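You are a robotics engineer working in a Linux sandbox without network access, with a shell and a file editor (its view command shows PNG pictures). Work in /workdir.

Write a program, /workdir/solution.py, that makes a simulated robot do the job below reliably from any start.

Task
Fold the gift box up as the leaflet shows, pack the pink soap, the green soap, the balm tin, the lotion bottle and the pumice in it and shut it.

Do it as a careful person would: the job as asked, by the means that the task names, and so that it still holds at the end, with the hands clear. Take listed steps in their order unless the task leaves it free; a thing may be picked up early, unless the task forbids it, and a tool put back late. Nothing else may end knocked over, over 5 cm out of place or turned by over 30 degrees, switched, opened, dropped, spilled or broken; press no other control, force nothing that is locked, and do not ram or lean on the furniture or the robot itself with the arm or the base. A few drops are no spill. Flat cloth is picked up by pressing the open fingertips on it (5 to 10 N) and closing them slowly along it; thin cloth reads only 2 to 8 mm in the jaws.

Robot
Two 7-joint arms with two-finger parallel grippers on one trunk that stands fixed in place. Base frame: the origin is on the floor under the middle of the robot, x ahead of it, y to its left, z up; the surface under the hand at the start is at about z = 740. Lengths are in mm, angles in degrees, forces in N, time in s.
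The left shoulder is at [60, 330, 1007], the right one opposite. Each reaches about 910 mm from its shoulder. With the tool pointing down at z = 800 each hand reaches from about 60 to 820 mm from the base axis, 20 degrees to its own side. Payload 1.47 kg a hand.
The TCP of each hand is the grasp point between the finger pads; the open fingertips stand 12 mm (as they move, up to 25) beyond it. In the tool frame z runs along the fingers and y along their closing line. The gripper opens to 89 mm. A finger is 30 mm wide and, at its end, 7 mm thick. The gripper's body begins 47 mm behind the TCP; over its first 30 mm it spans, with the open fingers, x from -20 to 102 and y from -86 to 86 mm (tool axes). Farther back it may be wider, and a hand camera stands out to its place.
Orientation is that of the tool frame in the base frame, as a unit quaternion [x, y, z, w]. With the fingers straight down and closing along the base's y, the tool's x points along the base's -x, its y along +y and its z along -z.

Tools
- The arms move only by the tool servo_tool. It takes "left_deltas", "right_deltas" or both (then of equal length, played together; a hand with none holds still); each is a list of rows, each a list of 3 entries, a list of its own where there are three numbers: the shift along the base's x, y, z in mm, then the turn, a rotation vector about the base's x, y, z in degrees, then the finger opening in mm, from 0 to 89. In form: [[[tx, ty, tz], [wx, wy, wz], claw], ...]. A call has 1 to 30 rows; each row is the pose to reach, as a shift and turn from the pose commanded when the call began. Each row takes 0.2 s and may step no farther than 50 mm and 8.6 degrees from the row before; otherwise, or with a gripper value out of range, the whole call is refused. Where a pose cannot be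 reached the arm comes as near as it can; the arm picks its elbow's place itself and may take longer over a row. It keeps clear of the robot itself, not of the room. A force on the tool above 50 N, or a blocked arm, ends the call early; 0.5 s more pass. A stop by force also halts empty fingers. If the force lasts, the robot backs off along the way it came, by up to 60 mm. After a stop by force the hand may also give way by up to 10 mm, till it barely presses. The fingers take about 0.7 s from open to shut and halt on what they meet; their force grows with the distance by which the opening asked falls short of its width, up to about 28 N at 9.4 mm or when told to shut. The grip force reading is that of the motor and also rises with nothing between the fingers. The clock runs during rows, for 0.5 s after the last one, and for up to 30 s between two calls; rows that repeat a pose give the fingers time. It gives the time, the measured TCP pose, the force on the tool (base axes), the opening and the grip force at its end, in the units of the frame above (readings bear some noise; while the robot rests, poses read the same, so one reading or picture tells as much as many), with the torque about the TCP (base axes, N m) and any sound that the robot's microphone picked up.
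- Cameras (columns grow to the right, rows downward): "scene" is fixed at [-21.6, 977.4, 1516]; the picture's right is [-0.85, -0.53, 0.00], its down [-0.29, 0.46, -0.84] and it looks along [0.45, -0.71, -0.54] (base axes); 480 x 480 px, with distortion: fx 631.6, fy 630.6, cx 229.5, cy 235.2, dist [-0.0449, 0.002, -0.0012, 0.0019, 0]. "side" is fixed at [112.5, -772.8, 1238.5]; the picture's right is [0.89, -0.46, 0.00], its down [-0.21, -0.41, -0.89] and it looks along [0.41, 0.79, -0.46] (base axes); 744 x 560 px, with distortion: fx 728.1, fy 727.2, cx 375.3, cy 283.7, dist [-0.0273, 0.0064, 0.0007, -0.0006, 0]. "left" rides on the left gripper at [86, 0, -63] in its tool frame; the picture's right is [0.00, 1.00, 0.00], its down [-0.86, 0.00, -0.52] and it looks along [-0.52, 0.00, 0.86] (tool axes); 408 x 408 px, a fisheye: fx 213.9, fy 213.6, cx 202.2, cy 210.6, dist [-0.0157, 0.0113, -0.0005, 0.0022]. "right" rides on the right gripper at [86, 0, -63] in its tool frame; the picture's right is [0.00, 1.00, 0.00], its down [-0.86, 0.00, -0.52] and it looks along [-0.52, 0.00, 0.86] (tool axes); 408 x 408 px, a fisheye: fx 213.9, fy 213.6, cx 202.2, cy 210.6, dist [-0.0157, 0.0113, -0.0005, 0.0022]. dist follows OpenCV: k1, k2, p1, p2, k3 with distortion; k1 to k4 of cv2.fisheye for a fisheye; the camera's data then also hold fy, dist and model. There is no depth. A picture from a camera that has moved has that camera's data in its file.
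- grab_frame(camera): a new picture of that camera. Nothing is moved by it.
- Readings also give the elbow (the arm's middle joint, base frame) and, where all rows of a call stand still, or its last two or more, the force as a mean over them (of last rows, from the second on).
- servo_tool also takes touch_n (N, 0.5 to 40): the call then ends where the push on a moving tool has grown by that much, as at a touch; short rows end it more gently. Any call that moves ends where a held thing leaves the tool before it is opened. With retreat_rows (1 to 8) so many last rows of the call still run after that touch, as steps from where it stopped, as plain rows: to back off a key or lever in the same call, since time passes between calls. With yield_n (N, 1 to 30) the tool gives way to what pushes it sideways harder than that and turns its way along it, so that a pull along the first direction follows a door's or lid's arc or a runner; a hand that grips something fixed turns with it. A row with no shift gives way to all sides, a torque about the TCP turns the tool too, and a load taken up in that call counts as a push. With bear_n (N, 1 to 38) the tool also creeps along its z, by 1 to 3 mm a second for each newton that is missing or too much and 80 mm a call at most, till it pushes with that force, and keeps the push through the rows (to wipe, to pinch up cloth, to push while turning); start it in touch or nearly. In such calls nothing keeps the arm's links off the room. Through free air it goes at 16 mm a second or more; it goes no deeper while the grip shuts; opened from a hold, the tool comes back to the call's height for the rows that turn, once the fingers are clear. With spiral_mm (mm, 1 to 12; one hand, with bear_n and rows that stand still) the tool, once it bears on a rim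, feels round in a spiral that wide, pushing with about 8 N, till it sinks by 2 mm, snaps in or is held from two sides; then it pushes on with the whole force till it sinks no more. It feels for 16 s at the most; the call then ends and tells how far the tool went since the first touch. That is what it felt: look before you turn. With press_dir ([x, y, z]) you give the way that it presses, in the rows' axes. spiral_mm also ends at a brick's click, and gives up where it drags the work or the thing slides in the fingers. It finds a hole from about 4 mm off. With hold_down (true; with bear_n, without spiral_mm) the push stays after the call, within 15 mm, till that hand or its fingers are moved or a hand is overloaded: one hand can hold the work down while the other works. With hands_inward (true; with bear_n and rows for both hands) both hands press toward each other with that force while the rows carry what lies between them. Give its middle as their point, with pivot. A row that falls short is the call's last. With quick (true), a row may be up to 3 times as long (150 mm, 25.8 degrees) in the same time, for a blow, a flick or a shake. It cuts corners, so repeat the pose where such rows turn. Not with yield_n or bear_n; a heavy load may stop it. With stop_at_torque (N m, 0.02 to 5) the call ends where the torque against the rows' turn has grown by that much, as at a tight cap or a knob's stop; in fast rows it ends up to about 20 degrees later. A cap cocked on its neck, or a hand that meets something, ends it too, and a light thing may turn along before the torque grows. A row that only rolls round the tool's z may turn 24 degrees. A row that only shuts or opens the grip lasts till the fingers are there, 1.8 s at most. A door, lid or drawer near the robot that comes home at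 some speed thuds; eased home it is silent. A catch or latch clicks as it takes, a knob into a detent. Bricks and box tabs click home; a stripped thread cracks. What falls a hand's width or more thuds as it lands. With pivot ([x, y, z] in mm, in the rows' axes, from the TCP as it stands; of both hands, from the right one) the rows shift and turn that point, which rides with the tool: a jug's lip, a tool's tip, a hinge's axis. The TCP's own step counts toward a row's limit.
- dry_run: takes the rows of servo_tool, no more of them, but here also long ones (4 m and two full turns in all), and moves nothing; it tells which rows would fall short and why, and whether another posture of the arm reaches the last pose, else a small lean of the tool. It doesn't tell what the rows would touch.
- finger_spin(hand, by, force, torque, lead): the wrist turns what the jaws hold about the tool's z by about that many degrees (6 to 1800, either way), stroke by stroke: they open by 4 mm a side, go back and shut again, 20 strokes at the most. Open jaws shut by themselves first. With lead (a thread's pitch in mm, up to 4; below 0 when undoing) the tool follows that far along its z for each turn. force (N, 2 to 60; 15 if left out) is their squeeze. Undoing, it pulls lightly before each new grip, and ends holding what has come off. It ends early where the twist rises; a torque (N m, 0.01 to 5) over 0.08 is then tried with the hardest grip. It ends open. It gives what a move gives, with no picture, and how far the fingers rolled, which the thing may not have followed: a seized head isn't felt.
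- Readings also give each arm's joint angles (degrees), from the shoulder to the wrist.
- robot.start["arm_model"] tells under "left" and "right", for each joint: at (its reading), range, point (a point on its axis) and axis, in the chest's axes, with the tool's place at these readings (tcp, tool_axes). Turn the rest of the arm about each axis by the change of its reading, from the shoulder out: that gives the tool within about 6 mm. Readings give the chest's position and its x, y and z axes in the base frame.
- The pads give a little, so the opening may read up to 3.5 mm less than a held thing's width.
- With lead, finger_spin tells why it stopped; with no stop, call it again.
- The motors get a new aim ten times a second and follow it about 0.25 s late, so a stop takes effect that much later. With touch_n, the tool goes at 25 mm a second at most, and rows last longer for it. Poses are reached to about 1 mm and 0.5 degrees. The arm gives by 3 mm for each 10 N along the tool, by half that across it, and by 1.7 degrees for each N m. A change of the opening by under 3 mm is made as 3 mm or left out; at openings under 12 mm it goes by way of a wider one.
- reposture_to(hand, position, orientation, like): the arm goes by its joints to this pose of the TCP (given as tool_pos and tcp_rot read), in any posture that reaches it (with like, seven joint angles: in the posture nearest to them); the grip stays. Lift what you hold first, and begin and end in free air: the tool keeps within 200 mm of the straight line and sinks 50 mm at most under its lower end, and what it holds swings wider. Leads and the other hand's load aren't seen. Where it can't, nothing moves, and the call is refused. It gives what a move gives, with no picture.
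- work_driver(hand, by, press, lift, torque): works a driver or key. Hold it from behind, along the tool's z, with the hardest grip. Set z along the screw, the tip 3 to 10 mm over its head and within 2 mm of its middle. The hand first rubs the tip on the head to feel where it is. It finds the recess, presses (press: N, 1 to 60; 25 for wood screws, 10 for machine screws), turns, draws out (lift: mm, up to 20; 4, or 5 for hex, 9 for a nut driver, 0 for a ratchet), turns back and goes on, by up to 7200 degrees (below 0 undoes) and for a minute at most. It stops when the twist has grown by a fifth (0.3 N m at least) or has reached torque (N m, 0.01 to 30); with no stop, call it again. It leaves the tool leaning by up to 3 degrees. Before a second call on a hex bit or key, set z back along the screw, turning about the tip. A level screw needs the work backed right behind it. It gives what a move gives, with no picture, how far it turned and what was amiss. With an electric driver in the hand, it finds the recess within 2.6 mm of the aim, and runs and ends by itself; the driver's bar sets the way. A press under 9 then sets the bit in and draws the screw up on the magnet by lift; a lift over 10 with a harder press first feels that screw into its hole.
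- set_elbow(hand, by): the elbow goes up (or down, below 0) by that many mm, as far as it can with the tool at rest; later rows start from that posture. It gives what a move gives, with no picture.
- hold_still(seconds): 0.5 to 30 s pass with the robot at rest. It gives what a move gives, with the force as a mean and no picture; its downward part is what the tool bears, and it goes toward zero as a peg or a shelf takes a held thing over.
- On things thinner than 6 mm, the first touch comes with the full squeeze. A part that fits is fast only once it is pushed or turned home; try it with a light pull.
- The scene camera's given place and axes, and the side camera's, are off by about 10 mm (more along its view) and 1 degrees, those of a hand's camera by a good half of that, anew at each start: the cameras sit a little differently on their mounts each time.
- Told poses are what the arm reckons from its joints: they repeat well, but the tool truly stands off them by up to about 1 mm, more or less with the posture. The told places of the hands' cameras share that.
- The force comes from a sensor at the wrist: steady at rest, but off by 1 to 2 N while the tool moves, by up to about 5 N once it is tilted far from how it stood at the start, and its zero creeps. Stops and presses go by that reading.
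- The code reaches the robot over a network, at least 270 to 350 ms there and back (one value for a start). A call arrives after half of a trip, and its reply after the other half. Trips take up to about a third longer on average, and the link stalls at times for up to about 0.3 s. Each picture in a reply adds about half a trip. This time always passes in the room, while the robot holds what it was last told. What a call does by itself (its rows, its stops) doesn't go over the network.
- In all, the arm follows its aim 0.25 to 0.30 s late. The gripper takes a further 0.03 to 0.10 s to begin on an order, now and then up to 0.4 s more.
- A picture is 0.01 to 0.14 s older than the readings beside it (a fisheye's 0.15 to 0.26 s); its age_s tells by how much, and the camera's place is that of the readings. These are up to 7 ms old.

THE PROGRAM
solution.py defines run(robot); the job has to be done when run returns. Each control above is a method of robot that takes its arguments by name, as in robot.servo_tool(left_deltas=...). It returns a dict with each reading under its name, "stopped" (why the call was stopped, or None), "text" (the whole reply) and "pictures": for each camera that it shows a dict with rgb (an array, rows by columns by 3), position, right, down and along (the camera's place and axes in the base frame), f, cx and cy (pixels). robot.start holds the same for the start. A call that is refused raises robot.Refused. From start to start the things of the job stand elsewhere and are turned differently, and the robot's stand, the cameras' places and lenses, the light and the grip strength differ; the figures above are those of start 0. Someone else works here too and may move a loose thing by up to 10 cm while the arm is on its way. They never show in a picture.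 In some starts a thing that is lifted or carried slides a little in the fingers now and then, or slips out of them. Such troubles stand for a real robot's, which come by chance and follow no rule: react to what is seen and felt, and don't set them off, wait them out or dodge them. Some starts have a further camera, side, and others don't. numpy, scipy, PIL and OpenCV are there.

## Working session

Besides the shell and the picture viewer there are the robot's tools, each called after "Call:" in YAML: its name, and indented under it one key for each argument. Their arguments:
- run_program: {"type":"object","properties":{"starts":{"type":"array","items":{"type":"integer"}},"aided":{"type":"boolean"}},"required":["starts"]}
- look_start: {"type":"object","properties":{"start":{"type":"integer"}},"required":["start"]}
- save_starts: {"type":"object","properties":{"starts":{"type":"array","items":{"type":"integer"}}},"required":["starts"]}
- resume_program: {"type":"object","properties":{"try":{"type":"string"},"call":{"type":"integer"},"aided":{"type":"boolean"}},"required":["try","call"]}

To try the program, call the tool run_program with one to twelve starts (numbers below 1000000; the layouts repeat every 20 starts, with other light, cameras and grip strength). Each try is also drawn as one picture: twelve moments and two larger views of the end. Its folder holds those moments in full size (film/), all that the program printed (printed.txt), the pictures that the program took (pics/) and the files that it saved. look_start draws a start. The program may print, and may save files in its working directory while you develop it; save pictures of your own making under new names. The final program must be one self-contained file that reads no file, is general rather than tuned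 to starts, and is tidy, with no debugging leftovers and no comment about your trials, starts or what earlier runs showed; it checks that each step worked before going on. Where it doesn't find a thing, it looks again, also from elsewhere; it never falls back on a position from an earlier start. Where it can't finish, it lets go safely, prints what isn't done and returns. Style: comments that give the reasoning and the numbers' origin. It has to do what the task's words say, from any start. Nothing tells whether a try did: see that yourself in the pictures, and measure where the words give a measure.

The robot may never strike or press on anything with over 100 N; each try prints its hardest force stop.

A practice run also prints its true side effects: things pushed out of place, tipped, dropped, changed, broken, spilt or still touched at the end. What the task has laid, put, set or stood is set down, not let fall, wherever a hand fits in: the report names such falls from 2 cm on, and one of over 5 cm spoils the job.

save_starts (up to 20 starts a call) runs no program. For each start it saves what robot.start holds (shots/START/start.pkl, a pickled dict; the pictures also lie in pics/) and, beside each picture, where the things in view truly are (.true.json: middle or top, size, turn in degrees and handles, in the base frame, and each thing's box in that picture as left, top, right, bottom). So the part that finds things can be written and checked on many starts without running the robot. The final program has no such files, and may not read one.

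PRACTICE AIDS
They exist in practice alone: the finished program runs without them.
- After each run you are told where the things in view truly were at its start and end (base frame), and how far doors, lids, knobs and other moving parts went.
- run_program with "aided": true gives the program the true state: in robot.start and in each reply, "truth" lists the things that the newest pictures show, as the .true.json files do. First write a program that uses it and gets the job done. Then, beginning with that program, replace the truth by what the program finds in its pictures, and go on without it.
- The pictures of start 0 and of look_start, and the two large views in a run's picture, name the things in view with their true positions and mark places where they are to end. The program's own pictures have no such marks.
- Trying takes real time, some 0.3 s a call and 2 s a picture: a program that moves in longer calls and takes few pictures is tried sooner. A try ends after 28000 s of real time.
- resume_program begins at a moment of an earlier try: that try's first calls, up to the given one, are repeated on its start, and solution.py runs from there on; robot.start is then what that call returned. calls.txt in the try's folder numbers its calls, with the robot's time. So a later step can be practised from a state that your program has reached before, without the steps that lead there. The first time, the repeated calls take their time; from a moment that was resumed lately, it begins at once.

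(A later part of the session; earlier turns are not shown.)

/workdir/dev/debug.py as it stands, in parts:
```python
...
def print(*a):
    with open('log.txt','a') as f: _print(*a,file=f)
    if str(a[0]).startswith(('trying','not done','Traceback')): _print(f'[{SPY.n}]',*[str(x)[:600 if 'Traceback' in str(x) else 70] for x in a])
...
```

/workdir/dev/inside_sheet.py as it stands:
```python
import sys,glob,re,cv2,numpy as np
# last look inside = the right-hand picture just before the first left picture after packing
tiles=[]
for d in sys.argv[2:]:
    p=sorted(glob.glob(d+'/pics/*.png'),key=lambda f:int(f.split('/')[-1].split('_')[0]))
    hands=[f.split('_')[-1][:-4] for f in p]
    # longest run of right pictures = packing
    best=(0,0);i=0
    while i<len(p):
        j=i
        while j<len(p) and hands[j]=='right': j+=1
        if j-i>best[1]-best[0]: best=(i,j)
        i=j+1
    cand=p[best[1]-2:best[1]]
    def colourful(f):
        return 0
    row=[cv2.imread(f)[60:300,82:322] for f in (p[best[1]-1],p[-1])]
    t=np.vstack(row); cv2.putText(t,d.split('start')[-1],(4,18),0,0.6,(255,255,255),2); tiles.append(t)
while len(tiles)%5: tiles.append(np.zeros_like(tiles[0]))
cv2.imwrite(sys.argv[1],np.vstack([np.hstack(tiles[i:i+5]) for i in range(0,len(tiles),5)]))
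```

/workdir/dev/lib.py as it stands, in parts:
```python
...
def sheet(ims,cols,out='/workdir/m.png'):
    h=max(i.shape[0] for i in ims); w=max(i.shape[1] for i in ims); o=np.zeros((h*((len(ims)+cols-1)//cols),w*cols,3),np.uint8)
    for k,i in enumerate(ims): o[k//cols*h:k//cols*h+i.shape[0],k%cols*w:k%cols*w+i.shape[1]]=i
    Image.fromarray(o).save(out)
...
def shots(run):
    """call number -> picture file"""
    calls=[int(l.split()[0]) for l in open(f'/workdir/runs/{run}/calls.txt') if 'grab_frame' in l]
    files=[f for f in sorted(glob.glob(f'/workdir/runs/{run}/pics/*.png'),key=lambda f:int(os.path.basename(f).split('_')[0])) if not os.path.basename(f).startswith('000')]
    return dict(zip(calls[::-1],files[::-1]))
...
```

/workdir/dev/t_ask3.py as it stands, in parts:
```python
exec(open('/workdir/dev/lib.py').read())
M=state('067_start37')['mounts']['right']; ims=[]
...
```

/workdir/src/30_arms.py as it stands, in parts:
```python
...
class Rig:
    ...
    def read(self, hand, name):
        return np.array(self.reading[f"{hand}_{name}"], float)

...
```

Call:
run_program:
  starts: [140,141,142,143,144,145,146,147,148,149]

```text
start 140: the program ran to its end; ended at 1160 s after 542 calls; force stops 0; side effects: none; picture: runs/086_start140/film.png
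truly, at the start (base frame, mm): gift box middle [453.0, 130.0, 741.0], turned -54.0 degrees; pink soap middle [478.0, -309.0, 759.0], turned -30.0 degrees; gift box inside top [454.0, 131.0, 743.0], turned -54.0 degrees; green soap middle [622.0, -300.0, 759.0], turned -30.0 degrees; balm tin middle [580.0, -373.0, 758.0], turned -30.0 degrees; lotion bottle middle [522.0, -242.0, 759.0], turned -30.0 degrees; pumice middle [567.0, -175.0, 759.0], turned -30.0 degrees; gift box front wall middle [374.0, 72.0, 741.0], turned to -0.0 degrees (shut 90.0, open 0.0); gift box wall top middle [352.0, 56.0, 741.0], turned to -0.0 degrees (shut 90.0, open 0.0); gift box inner wall middle [330.0, 40.0, 741.0], turned to -0.0 degrees (shut 90.0, open 0.0); gift box right front ear middle [444.0, -26.0, 741.0], turned to -0.0 degrees (shut 90.0, open 0.0); gift box right side middle [525.0, 33.0, 741.0], turned to 0.0 degrees (shut 90.0, open 0.0); gift box left front ear middle [301.0, 168.0, 741.0], turned to -0.0 degrees (shut 90.0, open 0.0); gift box left side middle [381.0, 227.0, 741.0], turned to 0.0 degrees (shut 90.0, open 0.0); gift box back wall middle [532.0, 189.0, 741.0], turned to -0.0 degrees (shut 90.0, open 0.0); gift box right back ear middle [603.0, 91.0, 741.0], turned to 0.0 degrees (shut 90.0, open 0.0)
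truly, at the end (base frame, mm): gift box middle [401.0, 117.0, 741.0], turned -87.0 degrees; pink soap middle [376.0, 172.0, 753.0], turned 3.0 degrees; gift box inside top [403.0, 117.0, 743.0], turned -87.0 degrees; green soap middle [378.0, 117.0, 753.0], turned 3.0 degrees; balm tin middle [433.0, 169.0, 752.0], turned 94.0 degrees; lotion bottle middle [443.0, 86.0, 753.0], turned -87.0 degrees; pumice middle [385.0, 62.0, 753.0], turned 2.0 degrees; gift box right lid wing middle [408.0, 25.0, 770.0], turned to 87.7 degrees (shut 90.0, open 0.0); gift box left lid wing middle [398.0, 210.0, 770.0], turned to 87.8 degrees (shut 90.0, open 0.0); gift box right side middle [407.0, 21.0, 766.0], turned to 89.3 degrees (shut 90.0, open 0.0); gift box left side middle [396.0, 214.0, 766.0], turned to 89.7 degrees (shut 90.0, open 0.0); gift box left back ear middle [467.0, 191.0, 766.0], turned to 92.9 degrees (shut 90.0, open 0.0); gift box right back ear middle [473.0, 51.0, 766.0], turned to 95.0 degrees (shut 90.0, open 0.0); gift box lid middle [406.0, 118.0, 789.0], turned to 90.2 degrees (shut 90.0, open 0.0); gift box right front ear middle [334.0, 46.0, 766.0], turned to 89.6 degrees (shut 90.0, open 0.0); gift box back wall middle [475.0, 121.0, 766.0], turned to 90.6 degrees (shut 90.0, open 0.0)
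truly, parts that move: gift box front wall turns from 90 (shut) to 0 (open) degrees: -0 at the start, -0.2 to 90.7 on the way, 89.4 at the end; gift box wall top turns from 90 (shut) to 0 (open) degrees: -0 at the start, -0 to 83.8 on the way, 82.9 at the end; gift box inner wall turns from 90 (shut) to 0 (open) degrees: -0 at the start, -0 to 123.7 on the way, 96.2 at the end; gift box right front ear turns from 90 (shut) to 0 (open) degrees: -0 at the start, -10.1 to 156 on the way, 89.6 at the end; gift box right side turns from 90 (shut) to 0 (open) degrees: 0 at the start, 0 to 139.4 on the way, 89.3 at the end; gift box left front ear turns from 90 (shut) to 0 (open) degrees: -0 at the start, -8.3 to 156.5 on the way, 89.6 at the end; gift box left side turns from 90 (shut) to 0 (open) degrees: 0 at the start, 0 to 138.5 on the way, 89.7 at the end; gift box back wall turns from 90 (shut) to 0 (open) degrees: -0 at the start, -0.2 to 90.6 on the way, 90.6 at the end

start 141: the program ran to its end; ended at 1132 s after 535 calls; force stops 0; side effects: none; picture: runs/086_start141/film.png
truly, at the start (base frame, mm): gift box middle [415.0, 181.0, 741.0], turned -68.0 degrees; pink soap middle [388.0, -167.0, 759.0], turned -56.0 degrees; gift box inside top [416.0, 182.0, 743.0], turned -68.0 degrees; green soap middle [521.0, -222.0, 759.0], turned -56.0 degrees; balm tin middle [451.0, -270.0, 758.0], turned -56.0 degrees; lotion bottle middle [457.0, -127.0, 759.0], turned -56.0 degrees; pumice middle [526.0, -86.0, 759.0], turned -56.0 degrees; gift box fittings board middle [502.0, -175.0, 744.0], turned -56.0 degrees; gift box right side middle [459.0, 69.0, 741.0], turned to 0.0 degrees (shut 90.0, open 0.0); gift box back wall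 middle [506.0, 217.0, 741.0], turned to -0.0 degrees (shut 90.0, open 0.0); gift box front wall middle [323.0, 145.0, 741.0], turned to -0.0 degrees (shut 90.0, open 0.0); gift box right back ear middle [550.0, 105.0, 741.0], turned to 0.0 degrees (shut 90.0, open 0.0); gift box wall top middle [298.0, 135.0, 741.0], turned to -0.0 degrees (shut 90.0, open 0.0); gift box right front ear middle [366.0, 32.0, 741.0], turned to -0.0 degrees (shut 90.0, open 0.0); gift box left side middle [371.0, 293.0, 741.0], turned to 0.0 degrees (shut 90.0, open 0.0); gift box inner wall middle [273.0, 125.0, 741.0], turned to 0.0 degrees (shut 90.0, open 0.0)
truly, at the end (base frame, mm): gift box middle [325.0, 218.0, 741.0], turned -87.0 degrees; pink soap middle [301.0, 275.0, 753.0], turned 3.0 degrees; gift box inside top [326.0, 218.0, 743.0], turned -87.0 degrees; green soap middle [303.0, 221.0, 753.0], turned 3.0 degrees; balm tin middle [359.0, 272.0, 752.0], turned 52.0 degrees; lotion bottle middle [368.0, 190.0, 753.0], turned -87.0 degrees; pumice middle [310.0, 165.0, 753.0], turned 2.0 degrees; gift box right lid wing middle [331.0, 125.0, 771.0], turned to 87.6 degrees (shut 90.0, open 0.0); gift box left lid wing middle [321.0, 310.0, 771.0], turned to 87.6 degrees (shut 90.0, open 0.0); gift box right side middle [330.0, 121.0, 766.0], turned to 89.2 degrees (shut 90.0, open 0.0); gift box left side middle [319.0, 314.0, 766.0], turned to 89.2 degrees (shut 90.0, open 0.0); gift box left back ear middle [390.0, 291.0, 766.0], turned to 93.9 degrees (shut 90.0, open 0.0); gift box right back ear middle [397.0, 151.0, 766.0], turned to 93.5 degrees (shut 90.0, open 0.0); gift box lid middle [329.0, 218.0, 789.0], turned to 89.7 degrees (shut 90.0, open 0.0); gift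 box right front ear middle [257.0, 146.0, 766.0], turned to 89.6 degrees (shut 90.0, open 0.0); gift box back wall middle [398.0, 222.0, 766.0], turned to 90.6 degrees (shut 90.0, open 0.0)
truly, parts that move: gift box right side turns from 90 (shut) to 0 (open) degrees: 0 at the start, 0 to 139.1 on the way, 89.2 at the end; gift box back wall turns from 90 (shut) to 0 (open) degrees: -0 at the start, -0.3 to 90.6 on the way, 90.6 at the end; gift box front wall turns from 90 (shut) to 0 (open) degrees: -0 at the start, -0.1 to 90.7 on the way, 89.5 at the end; gift box right back ear turns from 90 (shut) to 0 (open) degrees: 0 at the start, -9.5 to 161.8 on the way, 93.5 at the end; gift box wall top turns from 90 (shut) to 0 (open) degrees: -0 at the start, -0 to 81.3 on the way, 79.9 at the end; gift box right front ear turns from 90 (shut) to 0 (open) degrees: -0 at the start, -9.5 to 157.3 on the way, 89.6 at the end; gift box left side turns from 90 (shut) to 0 (open) degrees: 0 at the start, 0 to 138.1 on the way, 89.2 at the end; gift box inner wall turns from 90 (shut) to 0 (open) degrees: 0 at the start, 0 to 123 on the way, 99.1 at the end

start 142: the program ran to its end; ended at 1102 s after 510 calls; force stops 0; side effects: none; picture: runs/086_start142/film.png
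truly, at the start (base frame, mm): gift box middle [433.0, 160.0, 741.0], turned -115.0 degrees; pink soap middle [545.0, -208.0, 759.0], turned 173.0 degrees; gift box inside top [435.0, 159.0, 743.0], turned -115.0 degrees; green soap middle [416.0, -273.0, 759.0], turned 173.0 degrees; balm tin middle [426.0, -188.0, 758.0], turned 173.0 degrees; lotion bottle middle [530.0, -287.0, 759.0], turned 173.0 degrees; pumice middle [515.0, -365.0, 759.0], turned 173.0 degrees; gift box fittings board middle [464.0, -289.0, 744.0], turned 173.0 degrees; gift box right side middle [382.0, 51.0, 741.0], turned to 0.0 degrees (shut 90.0, open 0.0); gift box right back ear middle [471.0, 9.0, 741.0], turned to 0.0 degrees (shut 90.0, open 0.0); gift box right front ear middle [292.0, 93.0, 741.0], turned to -0.0 degrees (shut 90.0, open 0.0); gift box back wall middle [522.0, 118.0, 741.0], turned to -0.0 degrees (shut 90.0, open 0.0); gift box front wall middle [344.0, 202.0, 741.0], turned to -0.0 degrees (shut 90.0, open 0.0); gift box right lid wing middle [562.0, -22.0, 741.0], turned to 0.0 degrees (shut 90.0, open 0.0); gift box wall top middle [319.0, 213.0, 741.0], turned to -0.0 degrees (shut 90.0, open 0.0); gift box inner wall middle [295.0, 225.0, 741.0], turned to -0.0 degrees (shut 90.0, open 0.0)
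truly, at the end (base frame, mm): gift box middle [359.0, 134.0, 741.0], turned -85.0 degrees; pink soap middle [333.0, 186.0, 753.0], turned 5.0 degrees; gift box inside top [361.0, 135.0, 743.0], turned -85.0 degrees; green soap middle [339.0, 134.0, 753.0], turned 5.0 degrees; balm tin middle [394.0, 185.0, 752.0], turned -77.0 degrees; lotion bottle middle [404.0, 102.0, 753.0], turned -85.0 degrees; pumice middle [346.0, 76.0, 753.0], turned 6.0 degrees; gift box right lid wing middle [368.0, 42.0, 770.0], turned to 87.7 degrees (shut 90.0, open 0.0); gift box right side middle [367.0, 38.0, 766.0], turned to 89.2 degrees (shut 90.0, open 0.0); gift box left lid wing middle [354.0, 227.0, 770.0], turned to 87.7 degrees (shut 90.0, open 0.0); gift box left side middle [352.0, 231.0, 766.0], turned to 89.2 degrees (shut 90.0, open 0.0); gift box left back ear middle [423.0, 210.0, 766.0], turned to 93.7 degrees (shut 90.0, open 0.0); gift box right back ear middle [434.0, 70.0, 766.0], turned to 93.3 degrees (shut 90.0, open 0.0); gift box lid middle [364.0, 135.0, 789.0], turned to 90.1 degrees (shut 90.0, open 0.0); gift box right front ear middle [294.0, 61.0, 766.0], turned to 89.6 degrees (shut 90.0, open 0.0); gift box back wall middle [433.0, 140.0, 766.0], turned to 90.6 degrees (shut 90.0, open 0.0)
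truly, parts that move: gift box right side turns from 90 (shut) to 0 (open) degrees: 0 at the start, 0 to 138.9 on the way, 89.2 at the end; gift box right back ear turns from 90 (shut) to 0 (open) degrees: 0 at the start, -9.1 to 165.2 on the way, 93.3 at the end; gift box right front ear turns from 90 (shut) to 0 (open) degrees: -0 at the start, -9.1 to 158.1 on the way, 89.6 at the end; gift box back wall turns from 90 (shut) to 0 (open) degrees: -0 at the start, -0.2 to 90.6 on the way, 90.6 at the end; gift box front wall turns from 90 (shut) to 0 (open) degrees: -0 at the start, -0.1 to 90.7 on the way, 89.5 at the end; gift box right lid wing turns from 90 (shut) to 0 (open) degrees: 0 at the start, 0 to 93.4 on the way, 87.7 at the end; gift box wall top turns from 90 (shut) to 0 (open) degrees: -0 at the start, -0 to 83.6 on the way, 81.6 at the end; gift box inner wall turns from 90 (shut) to 0 (open) degrees: -0 at the start, -0 to 124.5 on the way, 97.5 at the end

start 143: the program ran to its end; ended at 1146 s after 536 calls; force stops 0; side effects: none; picture: runs/086_start143/film.png
truly, at the start (base frame, mm): gift box middle [479.0, 242.0, 741.0], turned -57.0 degrees; pink soap middle [599.0, -132.0, 759.0], turned 110.0 degrees; gift box inside top [480.0, 243.0, 743.0], turned -57.0 degrees; green soap middle [484.0, -45.0, 759.0], turned 110.0 degrees; balm tin middle [564.0, -17.0, 758.0], turned 110.0 degrees; lotion bottle middle [522.0, -154.0, 759.0], turned 110.0 degrees; pumice middle [445.0, -176.0, 759.0], turned 110.0 degrees; gift box left side middle [412.0, 343.0, 741.0], turned to 0.0 degrees (shut 90.0, open 0.0); gift box back wall middle [561.0, 296.0, 741.0], turned to -0.0 degrees (shut 90.0, open 0.0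); gift box fittings board middle [491.0, -96.0, 744.0], turned 110.0 degrees; gift box front wall middle [397.0, 188.0, 741.0], turned to -0.0 degrees (shut 90.0, open 0.0); gift box left back ear middle [494.0, 397.0, 741.0], turned to 0.0 degrees (shut 90.0, open 0.0); gift box left front ear middle [329.0, 288.0, 741.0], turned to -0.0 degrees (shut 90.0, open 0.0); gift box wall top middle [374.0, 173.0, 741.0], turned to -0.0 degrees (shut 90.0, open 0.0); gift box inner wall middle [352.0, 158.0, 741.0], turned to -0.0 degrees (shut 90.0, open 0.0); gift box right side middle [545.0, 142.0, 741.0], turned to 0.0 degrees (shut 90.0, open 0.0)
truly, at the end (base frame, mm): gift box middle [350.0, 204.0, 741.0], turned -87.0 degrees; pink soap middle [326.0, 263.0, 753.0], turned -177.0 degrees; gift box inside top [351.0, 204.0, 743.0], turned -87.0 degrees; green soap middle [331.0, 207.0, 753.0], turned -176.0 degrees; balm tin middle [386.0, 257.0, 752.0], turned -158.0 degrees; lotion bottle middle [390.0, 192.0, 753.0], turned 93.0 degrees; pumice middle [333.0, 150.0, 753.0], turned -178.0 degrees; gift box right lid wing middle [356.0, 111.0, 770.0], turned to 87.7 degrees (shut 90.0, open 0.0); gift box left lid wing middle [347.0, 296.0, 770.0], turned to 87.7 degrees (shut 90.0, open 0.0); gift box right side middle [355.0, 107.0, 766.0], turned to 89.2 degrees (shut 90.0, open 0.0); gift box left side middle [345.0, 300.0, 766.0], turned to 89.5 degrees (shut 90.0, open 0.0); gift box left back ear middle [415.0, 277.0, 766.0], turned to 93.2 degrees (shut 90.0, open 0.0); gift box right back ear middle [423.0, 138.0, 766.0], turned to 92.7 degrees (shut 90.0, open 0.0); gift box lid middle [354.0, 204.0, 789.0], turned to 90.2 degrees (shut 90.0, open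 0.0); gift box right front ear middle [283.0, 133.0, 766.0], turned to 89.6 degrees (shut 90.0, open 0.0); gift box left front ear middle [275.0, 267.0, 766.0], turned to 89.6 degrees (shut 90.0, open 0.0)
truly, parts that move: gift box left side turns from 90 (shut) to 0 (open) degrees: 0 at the start, 0 to 139.6 on the way, 89.5 at the end; gift box back wall turns from 90 (shut) to 0 (open) degrees: -0 at the start, -0.4 to 90.6 on the way, 90.6 at the end; gift box front wall turns from 90 (shut) to 0 (open) degrees: -0 at the start, -0.1 to 90.7 on the way, 89.5 at the end; gift box left back ear turns from 90 (shut) to 0 (open) degrees: 0 at the start, -10.6 to 162.7 on the way, 93.2 at the end; gift box left front ear turns from 90 (shut) to 0 (open) degrees: -0 at the start, -10.6 to 157.7 on the way, 89.6 at the end; gift box wall top turns from 90 (shut) to 0 (open) degrees: -0 at the start, -0 to 82 on the way, 79.7 at the end; gift box inner wall turns from 90 (shut) to 0 (open) degrees: -0 at the start, -0 to 128.6 on the way, 99.3 at the end; gift box right side turns from 90 (shut) to 0 (open) degrees: 0 at the start, 0 to 139.8 on the way, 89.2 at the end

start 144: the program ran to its end; ended at 1168 s after 553 calls; force stops 0; side effects: none; picture: runs/086_start144/film.png
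truly, at the start (base frame, mm): gift box middle [478.0, 228.0, 741.0], turned -66.0 degrees; pink soap middle [414.0, -244.0, 759.0], turned -46.0 degrees; gift box inside top [480.0, 229.0, 743.0], turned -66.0 degrees; green soap middle [556.0, -274.0, 759.0], turned -46.0 degrees; balm tin middle [495.0, -333.0, 758.0], turned -46.0 degrees; lotion bottle middle [475.0, -191.0, 759.0], turned -46.0 degrees; pumice middle [536.0, -139.0, 759.0], turned -46.0 degrees; gift box right front ear middle [437.0, 77.0, 741.0], turned to -0.0 degrees (shut 90.0, open 0.0); gift box right side middle [528.0, 118.0, 741.0], turned to 0.0 degrees (shut 90.0, open 0.0); gift box front wall middle [389.0, 188.0, 741.0], turned to -0.0 degrees (shut 90.0, open 0.0); gift box wall top middle [364.0, 177.0, 741.0], turned to -0.0 degrees (shut 90.0, open 0.0); gift box fittings board middle [528.0, -231.0, 744.0], turned -46.0 degrees; gift box inner wall middle [339.0, 166.0, 741.0], turned to -0.0 degrees (shut 90.0, open 0.0); gift box right back ear middle [617.0, 159.0, 741.0], turned to 0.0 degrees (shut 90.0, open 0.0); gift box back wall middle [568.0, 269.0, 741.0], turned to -0.0 degrees (shut 90.0, open 0.0); gift box left front ear middle [338.0, 297.0, 741.0], turned to -0.0 degrees (shut 90.0, open 0.0)
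truly, at the end (base frame, mm): gift box middle [400.0, 135.0, 741.0], turned -86.0 degrees; pink soap middle [375.0, 188.0, 753.0], turned 4.0 degrees; gift box inside top [402.0, 136.0, 743.0], turned -86.0 degrees; green soap middle [377.0, 134.0, 753.0], turned 5.0 degrees; balm tin middle [432.0, 185.0, 752.0], turned 79.0 degrees; lotion bottle middle [442.0, 103.0, 753.0], turned -86.0 degrees; pumice middle [385.0, 77.0, 753.0], turned 4.0 degrees; gift box right lid wing middle [408.0, 43.0, 771.0], turned to 87.6 degrees (shut 90.0, open 0.0); gift box left lid wing middle [395.0, 228.0, 771.0], turned to 87.7 degrees (shut 90.0, open 0.0); gift box right side middle [407.0, 39.0, 766.0], turned to 89.2 degrees (shut 90.0, open 0.0); gift box left side middle [393.0, 232.0, 766.0], turned to 89.5 degrees (shut 90.0, open 0.0); gift box left back ear middle [463.0, 210.0, 766.0], turned to 94.7 degrees (shut 90.0, open 0.0); gift box right back ear middle [474.0, 71.0, 766.0], turned to 94.3 degrees (shut 90.0, open 0.0); gift box lid middle [404.0, 136.0, 789.0], turned to 89.7 degrees (shut 90.0, open 0.0); gift box right front ear middle [334.0, 63.0, 766.0], turned to 89.6 degrees (shut 90.0, open 0.0); gift box back wall middle [474.0, 141.0, 766.0], turned to 90.7 degrees (shut 90.0, open 0.0)
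truly, parts that move: gift box right front ear turns from 90 (shut) to 0 (open) degrees: -0 at the start, -8.3 to 160.3 on the way, 89.6 at the end; gift box right side turns from 90 (shut) to 0 (open) degrees: 0 at the start, 0 to 138.5 on the way, 89.2 at the end; gift box front wall turns from 90 (shut) to 0 (open) degrees: -0 at the start, -0 to 90.7 on the way, 89.5 at the end; gift box wall top turns from 90 (shut) to 0 (open) degrees: -0 at the start, -0 to 81.3 on the way, 79.2 at the end; gift box inner wall turns from 90 (shut) to 0 (open) degrees: -0 at the start, -0 to 124.5 on the way, 99.8 at the end; gift box right back ear turns from 90 (shut) to 0 (open) degrees: 0 at the start, -8.2 to 166.8 on the way, 94.3 at the end; gift box back wall turns from 90 (shut) to 0 (open) degrees: -0 at the start, -0.2 to 90.7 on the way, 90.7 at the end; gift box left front ear turns from 90 (shut) to 0 (open) degrees: -0 at the start, -8 to 159.5 on the way, 89.6 at the end

start 145: the program ran to its end; ended at 1312 s after 593 calls; force stops 0; side effects: none; picture: runs/086_start145/film.png
truly, at the start (base frame, mm): gift box middle [371.0, 322.0, 741.0], turned -73.0 degrees; pink soap middle [462.0, -200.0, 759.0], turned 24.0 degrees; gift box inside top [372.0, 322.0, 743.0], turned -73.0 degrees; green soap middle [540.0, -79.0, 759.0], turned 24.0 degrees; balm tin middle [574.0, -156.0, 758.0], turned 24.0 degrees; lotion bottle middle [435.0, -125.0, 759.0], turned 24.0 degrees; pumice middle [407.0, -50.0, 759.0], turned 24.0 degrees; gift box right lid wing middle [589.0, 275.0, 741.0], turned to 0.0 degrees (shut 90.0, open 0.0); gift box right back ear middle [500.0, 236.0, 741.0], turned to 0.0 degrees (shut 90.0, open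 0.0); gift box lid middle [553.0, 379.0, 741.0], turned to 0.0 degrees (shut 90.0, open 0.0); gift box back wall middle [464.0, 351.0, 741.0], turned to -0.0 degrees (shut 90.0, open 0.0); gift box lid flap middle [638.0, 405.0, 741.0], turned to 0.0 degrees (shut 90.0, open 0.0); gift box fittings board middle [490.0, -90.0, 744.0], turned 24.0 degrees; gift box right side middle [407.0, 206.0, 741.0], turned to 0.0 degrees (shut 90.0, open 0.0); gift box left lid wing middle [523.0, 485.0, 741.0], turned to 0.0 degrees (shut 90.0, open 0.0); gift box left back ear middle [428.0, 466.0, 741.0], turned to 0.0 degrees (shut 90.0, open 0.0)
truly, at the end (base frame, mm): gift box middle [351.0, 197.0, 741.0], turned -87.0 degrees; pink soap middle [325.0, 249.0, 753.0], turned -176.0 degrees; gift box inside top [353.0, 197.0, 743.0], turned -87.0 degrees; green soap middle [328.0, 195.0, 753.0], turned -177.0 degrees; balm tin middle [385.0, 247.0, 752.0], turned 133.0 degrees; lotion bottle middle [394.0, 182.0, 753.0], turned 94.0 degrees; pumice middle [337.0, 140.0, 753.0], turned -176.0 degrees; gift box right lid wing middle [358.0, 105.0, 770.0], turned to 87.7 degrees (shut 90.0, open 0.0); gift box right side middle [357.0, 101.0, 766.0], turned to 89.3 degrees (shut 90.0, open 0.0); gift box left lid wing middle [348.0, 290.0, 770.0], turned to 87.7 degrees (shut 90.0, open 0.0); gift box left side middle [346.0, 294.0, 766.0], turned to 89.3 degrees (shut 90.0, open 0.0); gift box left back ear middle [416.0, 271.0, 766.0], turned to 95.5 degrees (shut 90.0, open 0.0); gift box right back ear middle [423.0, 131.0, 766.0], turned to 95.5 degrees (shut 90.0, open 0.0); gift box lid middle [356.0, 197.0, 789.0], turned to 90.1 degrees (shut 90.0, open 0.0);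 gift box right front ear middle [285.0, 126.0, 766.0], turned to 89.6 degrees (shut 90.0, open 0.0); gift box back wall middle [425.0, 201.0, 766.0], turned to 90.6 degrees (shut 90.0, open 0.0)
truly, parts that move: gift box right lid wing turns from 90 (shut) to 0 (open) degrees: 0 at the start, 0 to 94.5 on the way, 87.7 at the end; gift box right back ear turns from 90 (shut) to 0 (open) degrees: 0 at the start, -10.3 to 165.9 on the way, 95.5 at the end; gift box lid turns from 90 (shut) to 0 (open) degrees: 0 at the start, -0.3 to 90.1 on the way, 90.1 at the end; gift box back wall turns from 90 (shut) to 0 (open) degrees: -0 at the start, -0.2 to 90.7 on the way, 90.6 at the end; gift box lid flap turns from 90 (shut) to 0 (open) degrees: 0 at the start, 0 to 172 on the way, 103 at the end; gift box right side turns from 90 (shut) to 0 (open) degrees: 0 at the start, 0 to 139.5 on the way, 89.3 at the end; gift box left lid wing turns from 90 (shut) to 0 (open) degrees: 0 at the start, 0 to 97.7 on the way, 87.7 at the end; gift box left back ear turns from 90 (shut) to 0 (open) degrees: 0 at the start, -8 to 166 on the way, 95.5 at the end
trying again: the pumice is no longer where it was seen

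start 146: the program ran to its end; ended at 1122 s after 546 calls; force stops 1, the hardest at 52 N; side effects: none; picture: runs/086_start146/film.png
truly, at the start (base frame, mm): gift box middle [478.0, 248.0, 741.0], turned -86.0 degrees; pink soap middle [527.0, -84.0, 759.0], turned 160.0 degrees; gift box inside top [479.0, 248.0, 743.0], turned -86.0 degrees; green soap middle [387.0, -119.0, 759.0], turned 160.0 degrees; balm tin middle [416.0, -39.0, 758.0], turned 160.0 degrees; lotion bottle middle [496.0, -158.0, 759.0], turned 160.0 degrees; pumice middle [464.0, -231.0, 759.0], turned 160.0 degrees; gift box fittings board middle [431.0, -145.0, 744.0], turned 160.0 degrees; gift box right side middle [485.0, 128.0, 741.0], turned to 0.0 degrees (shut 90.0, open 0.0); gift box right front ear middle [385.0, 122.0, 741.0], turned to -0.0 degrees (shut 90.0, open 0.0); gift box front wall middle [380.0, 242.0, 741.0], turned to -0.0 degrees (shut 90.0, open 0.0); gift box wall top middle [352.0, 241.0, 741.0], turned to -0.0 degrees (shut 90.0, open 0.0); gift box inner wall middle [325.0, 239.0, 741.0], turned to -0.0 degrees (shut 90.0, open 0.0); gift box right back ear middle [583.0, 134.0, 741.0], turned to 0.0 degrees (shut 90.0, open 0.0); gift box back wall middle [576.0, 254.0, 741.0], turned to -0.0 degrees (shut 90.0, open 0.0); gift box left side middle [470.0, 369.0, 741.0], turned to 0.0 degrees (shut 90.0, open 0.0)
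truly, at the end (base frame, mm): gift box middle [337.0, 179.0, 741.0], turned -86.0 degrees; pink soap middle [310.0, 238.0, 753.0], turned -176.0 degrees; gift box inside top [339.0, 179.0, 743.0], turned -86.0 degrees; green soap middle [315.0, 183.0, 753.0], turned -177.0 degrees; balm tin middle [372.0, 234.0, 752.0], turned -121.0 degrees; lotion bottle middle [378.0, 170.0, 753.0], turned 94.0 degrees; pumice middle [315.0, 128.0, 753.0], turned -176.0 degrees; gift box right lid wing middle [345.0, 87.0, 771.0], turned to 87.7 degrees (shut 90.0, open 0.0); gift box right side middle [344.0, 82.0, 766.0], turned to 89.2 degrees (shut 90.0, open 0.0); gift box left lid wing middle [332.0, 272.0, 771.0], turned to 87.7 degrees (shut 90.0, open 0.0); gift box left side middle [330.0, 276.0, 766.0], turned to 89.2 degrees (shut 90.0, open 0.0); gift box left back ear middle [401.0, 253.0, 766.0], turned to 94.0 degrees (shut 90.0, open 0.0); gift box right back ear middle [410.0, 114.0, 766.0], turned to 94.4 degrees (shut 90.0, open 0.0); gift box lid middle [341.0, 179.0, 789.0], turned to 89.7 degrees (shut 90.0, open 0.0); gift box right front ear middle [271.0, 107.0, 766.0], turned to 89.6 degrees (shut 90.0, open 0.0); gift box back wall middle [411.0, 184.0, 766.0], turned to 90.6 degrees (shut 90.0, open 0.0)
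truly, parts that move: gift box right side turns from 90 (shut) to 0 (open) degrees: 0 at the start, 0 to 139.6 on the way, 89.2 at the end; gift box right front ear turns from 90 (shut) to 0 (open) degrees: -0 at the start, -10.6 to 161.7 on the way, 89.6 at the end; gift box front wall turns from 90 (shut) to 0 (open) degrees: -0 at the start, -0.2 to 90.7 on the way, 89.5 at the end; gift box wall top turns from 90 (shut) to 0 (open) degrees: -0 at the start, -0 to 82.8 on the way, 80.6 at the end; gift box inner wall turns from 90 (shut) to 0 (open) degrees: -0 at the start, -0 to 123.1 on the way, 98.4 at the end; gift box right back ear turns from 90 (shut) to 0 (open) degrees: 0 at the start, -10.6 to 165.2 on the way, 94.4 at the end; gift box back wall turns from 90 (shut) to 0 (open) degrees: -0 at the start, -0.4 to 90.6 on the way, 90.6 at the end; gift box left side turns from 90 (shut) to 0 (open) degrees: 0 at the start, 0 to 140 on the way, 89.2 at the end
trying again: the fingers met something beside the pumice
trying again: the fingers met something beside the pumice
trying again: the fingers met something beside the pumice

start 147: the program ran to its end; ended at 1161 s after 544 calls; force stops 0; side effects: none; picture: runs/086_start147/film.png
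truly, at the start (base frame, mm): gift box middle [484.0, 152.0, 741.0], turned -110.0 degrees; pink soap middle [591.0, -130.0, 759.0], turned 179.0 degrees; gift box inside top [486.0, 152.0, 743.0], turned -110.0 degrees; green soap middle [470.0, -208.0, 759.0], turned 179.0 degrees; balm tin middle [472.0, -123.0, 758.0], turned 179.0 degrees; lotion bottle middle [585.0, -209.0, 759.0], turned 179.0 degrees; pumice middle [579.0, -289.0, 759.0], turned 179.0 degrees; gift box left back ear middle [617.0, 232.0, 741.0], turned to 0.0 degrees (shut 90.0, open 0.0); gift box back wall middle [576.0, 119.0, 741.0], turned to -0.0 degrees (shut 90.0, open 0.0); gift box left side middle [525.0, 266.0, 741.0], turned to 0.0 degrees (shut 90.0, open 0.0); gift box left lid wing middle [704.0, 190.0, 741.0], turned to 0.0 degrees (shut 90.0, open 0.0); gift box lid middle [664.0, 87.0, 741.0], turned to -0.0 degrees (shut 90.0, open 0.0); gift box right back ear middle [535.0, 6.0, 741.0], turned to 0.0 degrees (shut 90.0, open 0.0); gift box left front ear middle [431.0, 299.0, 741.0], turned to -0.0 degrees (shut 90.0, open 0.0); gift box front wall middle [392.0, 185.0, 741.0], turned to -0.0 degrees (shut 90.0, open 0.0); gift box lid flap middle [747.0, 57.0, 741.0], turned to 0.0 degrees (shut 90.0, open 0.0)
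truly, at the end (base frame, mm): gift box middle [449.0, 124.0, 741.0], turned -97.0 degrees; pink soap middle [435.0, 183.0, 753.0], turned -7.0 degrees; gift box inside top [450.0, 124.0, 743.0], turned -97.0 degrees; green soap middle [427.0, 129.0, 753.0], turned -8.0 degrees; balm tin middle [492.0, 170.0, 752.0], turned -98.0 degrees; lotion bottle middle [485.0, 87.0, 753.0], turned -97.0 degrees; pumice middle [423.0, 73.0, 753.0], turned -8.0 degrees; gift box left lid wing middle [462.0, 215.0, 770.0], turned to 87.7 degrees (shut 90.0, open 0.0); gift box left side middle [461.0, 220.0, 766.0], turned to 89.6 degrees (shut 90.0, open 0.0); gift box right lid wing middle [439.0, 32.0, 770.0], turned to 87.7 degrees (shut 90.0, open 0.0); gift box right back ear middle [508.0, 46.0, 766.0], turned to 95.0 degrees (shut 90.0, open 0.0); gift box right side middle [437.0, 28.0, 766.0], turned to 89.3 degrees (shut 90.0, open 0.0); gift box left back ear middle [526.0, 184.0, 766.0], turned to 94.4 degrees (shut 90.0, open 0.0); gift box lid middle [453.0, 123.0, 788.0], turned to 90.3 degrees (shut 90.0, open 0.0); gift box left front ear middle [387.0, 200.0, 766.0], turned to 89.6 degrees (shut 90.0, open 0.0); gift box wall top middle [378.0, 133.0, 790.0], turned to 79.7 degrees (shut 90.0, open 0.0)
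truly, parts that move: gift box left back ear turns from 90 (shut) to 0 (open) degrees: 0 at the start, -11 to 161.8 on the way, 94.4 at the end; gift box back wall turns from 90 (shut) to 0 (open) degrees: -0 at the start, -0.2 to 90.7 on the way, 90.7 at the end; gift box left side turns from 90 (shut) to 0 (open) degrees: 0 at the start, 0 to 139.8 on the way, 89.6 at the end; gift box left lid wing turns from 90 (shut) to 0 (open) degrees: 0 at the start, 0 to 96.8 on the way, 87.7 at the end; gift box lid turns from 90 (shut) to 0 (open) degrees: -0 at the start, -0.2 to 90.3 on the way, 90.3 at the end; gift box right back ear turns from 90 (shut) to 0 (open) degrees: 0 at the start, -8.2 to 165.7 on the way, 95 at the end; gift box left front ear turns from 90 (shut) to 0 (open) degrees: -0 at the start, -11 to 157.1 on the way, 89.6 at the end; gift box front wall turns from 90 (shut) to 0 (open) degrees: -0 at the start, -0.1 to 90.7 on the way, 89.5 at the end

start 148: the program ran to its end; ended at 1120 s after 518 calls; force stops 0; side effects: none; picture: runs/086_start148/film.png
truly, at the start (base frame, mm): gift box middle [421.0, 260.0, 741.0], turned -81.0 degrees; pink soap middle [443.0, -287.0, 759.0], turned 54.0 degrees; gift box inside top [423.0, 260.0, 743.0], turned -81.0 degrees; green soap middle [448.0, -143.0, 759.0], turned 54.0 degrees; balm tin middle [517.0, -192.0, 758.0], turned 54.0 degrees; lotion bottle middle [381.0, -236.0, 759.0], turned 54.0 degrees; pumice middle [319.0, -185.0, 759.0], turned 54.0 degrees; gift box fittings board middle [411.0, -177.0, 744.0], turned 54.0 degrees; gift box right side middle [440.0, 141.0, 741.0], turned to 0.0 degrees (shut 90.0, open 0.0); gift box right front ear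 middle [341.0, 126.0, 741.0], turned to -0.0 degrees (shut 90.0, open 0.0); gift box right back ear middle [536.0, 156.0, 741.0], turned to 0.0 degrees (shut 90.0, open 0.0); gift box front wall middle [324.0, 245.0, 741.0], turned to -0.0 degrees (shut 90.0, open 0.0); gift box back wall middle [518.0, 275.0, 741.0], turned to -0.0 degrees (shut 90.0, open 0.0); gift box wall top middle [297.0, 241.0, 741.0], turned to -0.0 degrees (shut 90.0, open 0.0); gift box inner wall middle [270.0, 237.0, 741.0], turned to -0.0 degrees (shut 90.0, open 0.0); gift box left side middle [402.0, 379.0, 741.0], turned to 0.0 degrees (shut 90.0, open 0.0)
truly, at the end (base frame, mm): gift box middle [332.0, 177.0, 741.0], turned -86.0 degrees; pink soap middle [308.0, 234.0, 753.0], turned -176.0 degrees; gift box inside top [334.0, 177.0, 743.0], turned -86.0 degrees; green soap middle [309.0, 180.0, 753.0], turned -177.0 degrees; balm tin middle [365.0, 232.0, 752.0], turned 164.0 degrees; lotion bottle middle [373.0, 164.0, 753.0], turned 94.0 degrees; pumice middle [318.0, 124.0, 753.0], turned -176.0 degrees; gift box right lid wing middle [340.0, 85.0, 771.0], turned to 87.7 degrees (shut 90.0, open 0.0); gift box left lid wing middle [327.0, 270.0, 771.0], turned to 87.7 degrees (shut 90.0, open 0.0); gift box right side middle [339.0, 80.0, 766.0], turned to 89.2 degrees (shut 90.0, open 0.0); gift box left side middle [325.0, 274.0, 766.0], turned to 89.2 degrees (shut 90.0, open 0.0); gift box left back ear middle [396.0, 252.0, 766.0], turned to 93.3 degrees (shut 90.0, open 0.0); gift box right back ear middle [406.0, 112.0, 766.0], turned to 93.9 degrees (shut 90.0, open 0.0); gift box lid middle [336.0, 177.0, 789.0], turned to 89.8 degrees (shut 90.0, open 0.0);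 gift box right front ear middle [266.0, 105.0, 766.0], turned to 89.6 degrees (shut 90.0, open 0.0); gift box back wall middle [406.0, 182.0, 766.0], turned to 90.6 degrees (shut 90.0, open 0.0)
truly, parts that move: gift box right side turns from 90 (shut) to 0 (open) degrees: 0 at the start, 0 to 139 on the way, 89.2 at the end; gift box right front ear turns from 90 (shut) to 0 (open) degrees: -0 at the start, -9.3 to 158.5 on the way, 89.6 at the end; gift box right back ear turns from 90 (shut) to 0 (open) degrees: 0 at the start, -9.3 to 163.7 on the way, 93.9 at the end; gift box front wall turns from 90 (shut) to 0 (open) degrees: -0 at the start, -0.1 to 90.6 on the way, 89.5 at the end; gift box back wall turns from 90 (shut) to 0 (open) degrees: -0 at the start, -0.2 to 90.6 on the way, 90.6 at the end; gift box wall top turns from 90 (shut) to 0 (open) degrees: -0 at the start, -0 to 80.3 on the way, 78.9 at the end; gift box inner wall turns from 90 (shut) to 0 (open) degrees: -0 at the start, -0 to 121.1 on the way, 100.1 at the end; gift box left side turns from 90 (shut) to 0 (open) degrees: 0 at the start, 0 to 138.7 on the way, 89.2 at the end

start 149: the program ran to its end; ended at 1133 s after 534 calls; force stops 1, the hardest at 51 N; side effects: none; picture: runs/086_start149/film.png
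truly, at the start (base frame, mm): gift box middle [348.0, 236.0, 741.0], turned -42.0 degrees; pink soap middle [302.0, -280.0, 759.0], turned -38.0 degrees; gift box inside top [349.0, 237.0, 743.0], turned -42.0 degrees; green soap middle [446.0, -290.0, 759.0], turned -38.0 degrees; balm tin middle [394.0, -357.0, 758.0], turned -38.0 degrees; lotion bottle middle [355.0, -220.0, 759.0], turned -38.0 degrees; pumice middle [408.0, -160.0, 759.0], turned -38.0 degrees; gift box fittings board middle [412.0, -252.0, 744.0], turned -38.0 degrees; gift box right front ear middle [370.0, 81.0, 741.0], turned to -0.0 degrees (shut 90.0, open 0.0); gift box right side middle [437.0, 155.0, 741.0], turned to 0.0 degrees (shut 90.0, open 0.0); gift box wall top middle [264.0, 143.0, 741.0], turned to -0.0 degrees (shut 90.0, open 0.0); gift box front wall middle [282.0, 163.0, 741.0], turned to -0.0 degrees (shut 90.0, open 0.0); gift box inner wall middle [245.0, 123.0, 741.0], turned to -0.0 degrees (shut 90.0, open 0.0); gift box right back ear middle [503.0, 227.0, 741.0], turned to 0.0 degrees (shut 90.0, open 0.0); gift box back wall middle [414.0, 309.0, 741.0], turned to -0.0 degrees (shut 90.0, open 0.0); gift box left front ear middle [192.0, 243.0, 741.0], turned to -0.0 degrees (shut 90.0, open 0.0)
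truly, at the end (base frame, mm): gift box middle [314.0, 179.0, 741.0], turned -86.0 degrees; pink soap middle [289.0, 237.0, 753.0], turned 4.0 degrees; gift box inside top [316.0, 179.0, 743.0], turned -86.0 degrees; green soap middle [290.0, 181.0, 753.0], turned 2.0 degrees; balm tin middle [346.0, 234.0, 752.0], turned 87.0 degrees; lotion bottle middle [356.0, 151.0, 753.0], turned -86.0 degrees; pumice middle [300.0, 125.0, 753.0], turned 4.0 degrees; gift box right lid wing middle [323.0, 86.0, 771.0], turned to 87.6 degrees (shut 90.0, open 0.0); gift box left lid wing middle [309.0, 271.0, 771.0], turned to 87.6 degrees (shut 90.0, open 0.0); gift box right side middle [322.0, 82.0, 766.0], turned to 89.2 degrees (shut 90.0, open 0.0); gift box left side middle [307.0, 275.0, 766.0], turned to 89.2 degrees (shut 90.0, open 0.0); gift box left back ear middle [378.0, 253.0, 766.0], turned to 93.2 degrees (shut 90.0, open 0.0); gift box right back ear middle [388.0, 114.0, 766.0], turned to 95.6 degrees (shut 90.0, open 0.0); gift box lid middle [319.0, 179.0, 789.0], turned to 89.7 degrees (shut 90.0, open 0.0); gift box right front ear middle [249.0, 106.0, 766.0], turned to 89.6 degrees (shut 90.0, open 0.0); gift box back wall middle [388.0, 184.0, 766.0], turned to 90.6 degrees (shut 90.0, open 0.0)
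truly, parts that move: gift box right front ear turns from 90 (shut) to 0 (open) degrees: -0 at the start, -9.2 to 159.1 on the way, 89.6 at the end; gift box right side turns from 90 (shut) to 0 (open) degrees: 0 at the start, 0 to 138.9 on the way, 89.2 at the end; gift box wall top turns from 90 (shut) to 0 (open) degrees: -0 at the start, -0 to 80.6 on the way, 78.5 at the end; gift box front wall turns from 90 (shut) to 0 (open) degrees: -0 at the start, -0.1 to 90.6 on the way, 89.5 at the end; gift box inner wall turns from 90 (shut) to 0 (open) degrees: -0 at the start, -0 to 121.2 on the way, 100.5 at the end; gift box right back ear turns from 90 (shut) to 0 (open) degrees: 0 at the start, -9.1 to 167.1 on the way, 95.6 at the end; gift box back wall turns from 90 (shut) to 0 (open) degrees: -0 at the start, -0.2 to 90.6 on the way, 90.6 at the end; gift box left front ear turns from 90 (shut) to 0 (open) degrees: -0 at the start, -12 to 154.6 on the way, 89.6 at the end
```

```bash
cd /workdir && python3 dev/inside_sheet.py m.png runs/086_start*; cat > /tmp/s.py <<'EOF'
exec(open('/workdir/dev/lib.py').read())
S=shots('086_start146'); ks=sorted(S); print(ks[-30:])
sel=[k for k in ks if k>440][:16]
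ims=[]
for k in sel:
    im=np.array(Image.open(S[k]).convert('RGB'))[:340].copy(); cv2.putText(im,str(k),(5,25),0,0.8,(255,0,0),2); ims.append(im)
sheet(ims,4,'/workdir/m2.png')
EOF
python3 /tmp/s.py
```

```text
[385, 390, 393, 396, 407, 410, 413, 424, 427, 430, 443, 446, 449, 460, 463, 466, 477, 480, 483, 487, 490, 495, 498, 503, 508, 512, 529, 532, 542, 545]
```

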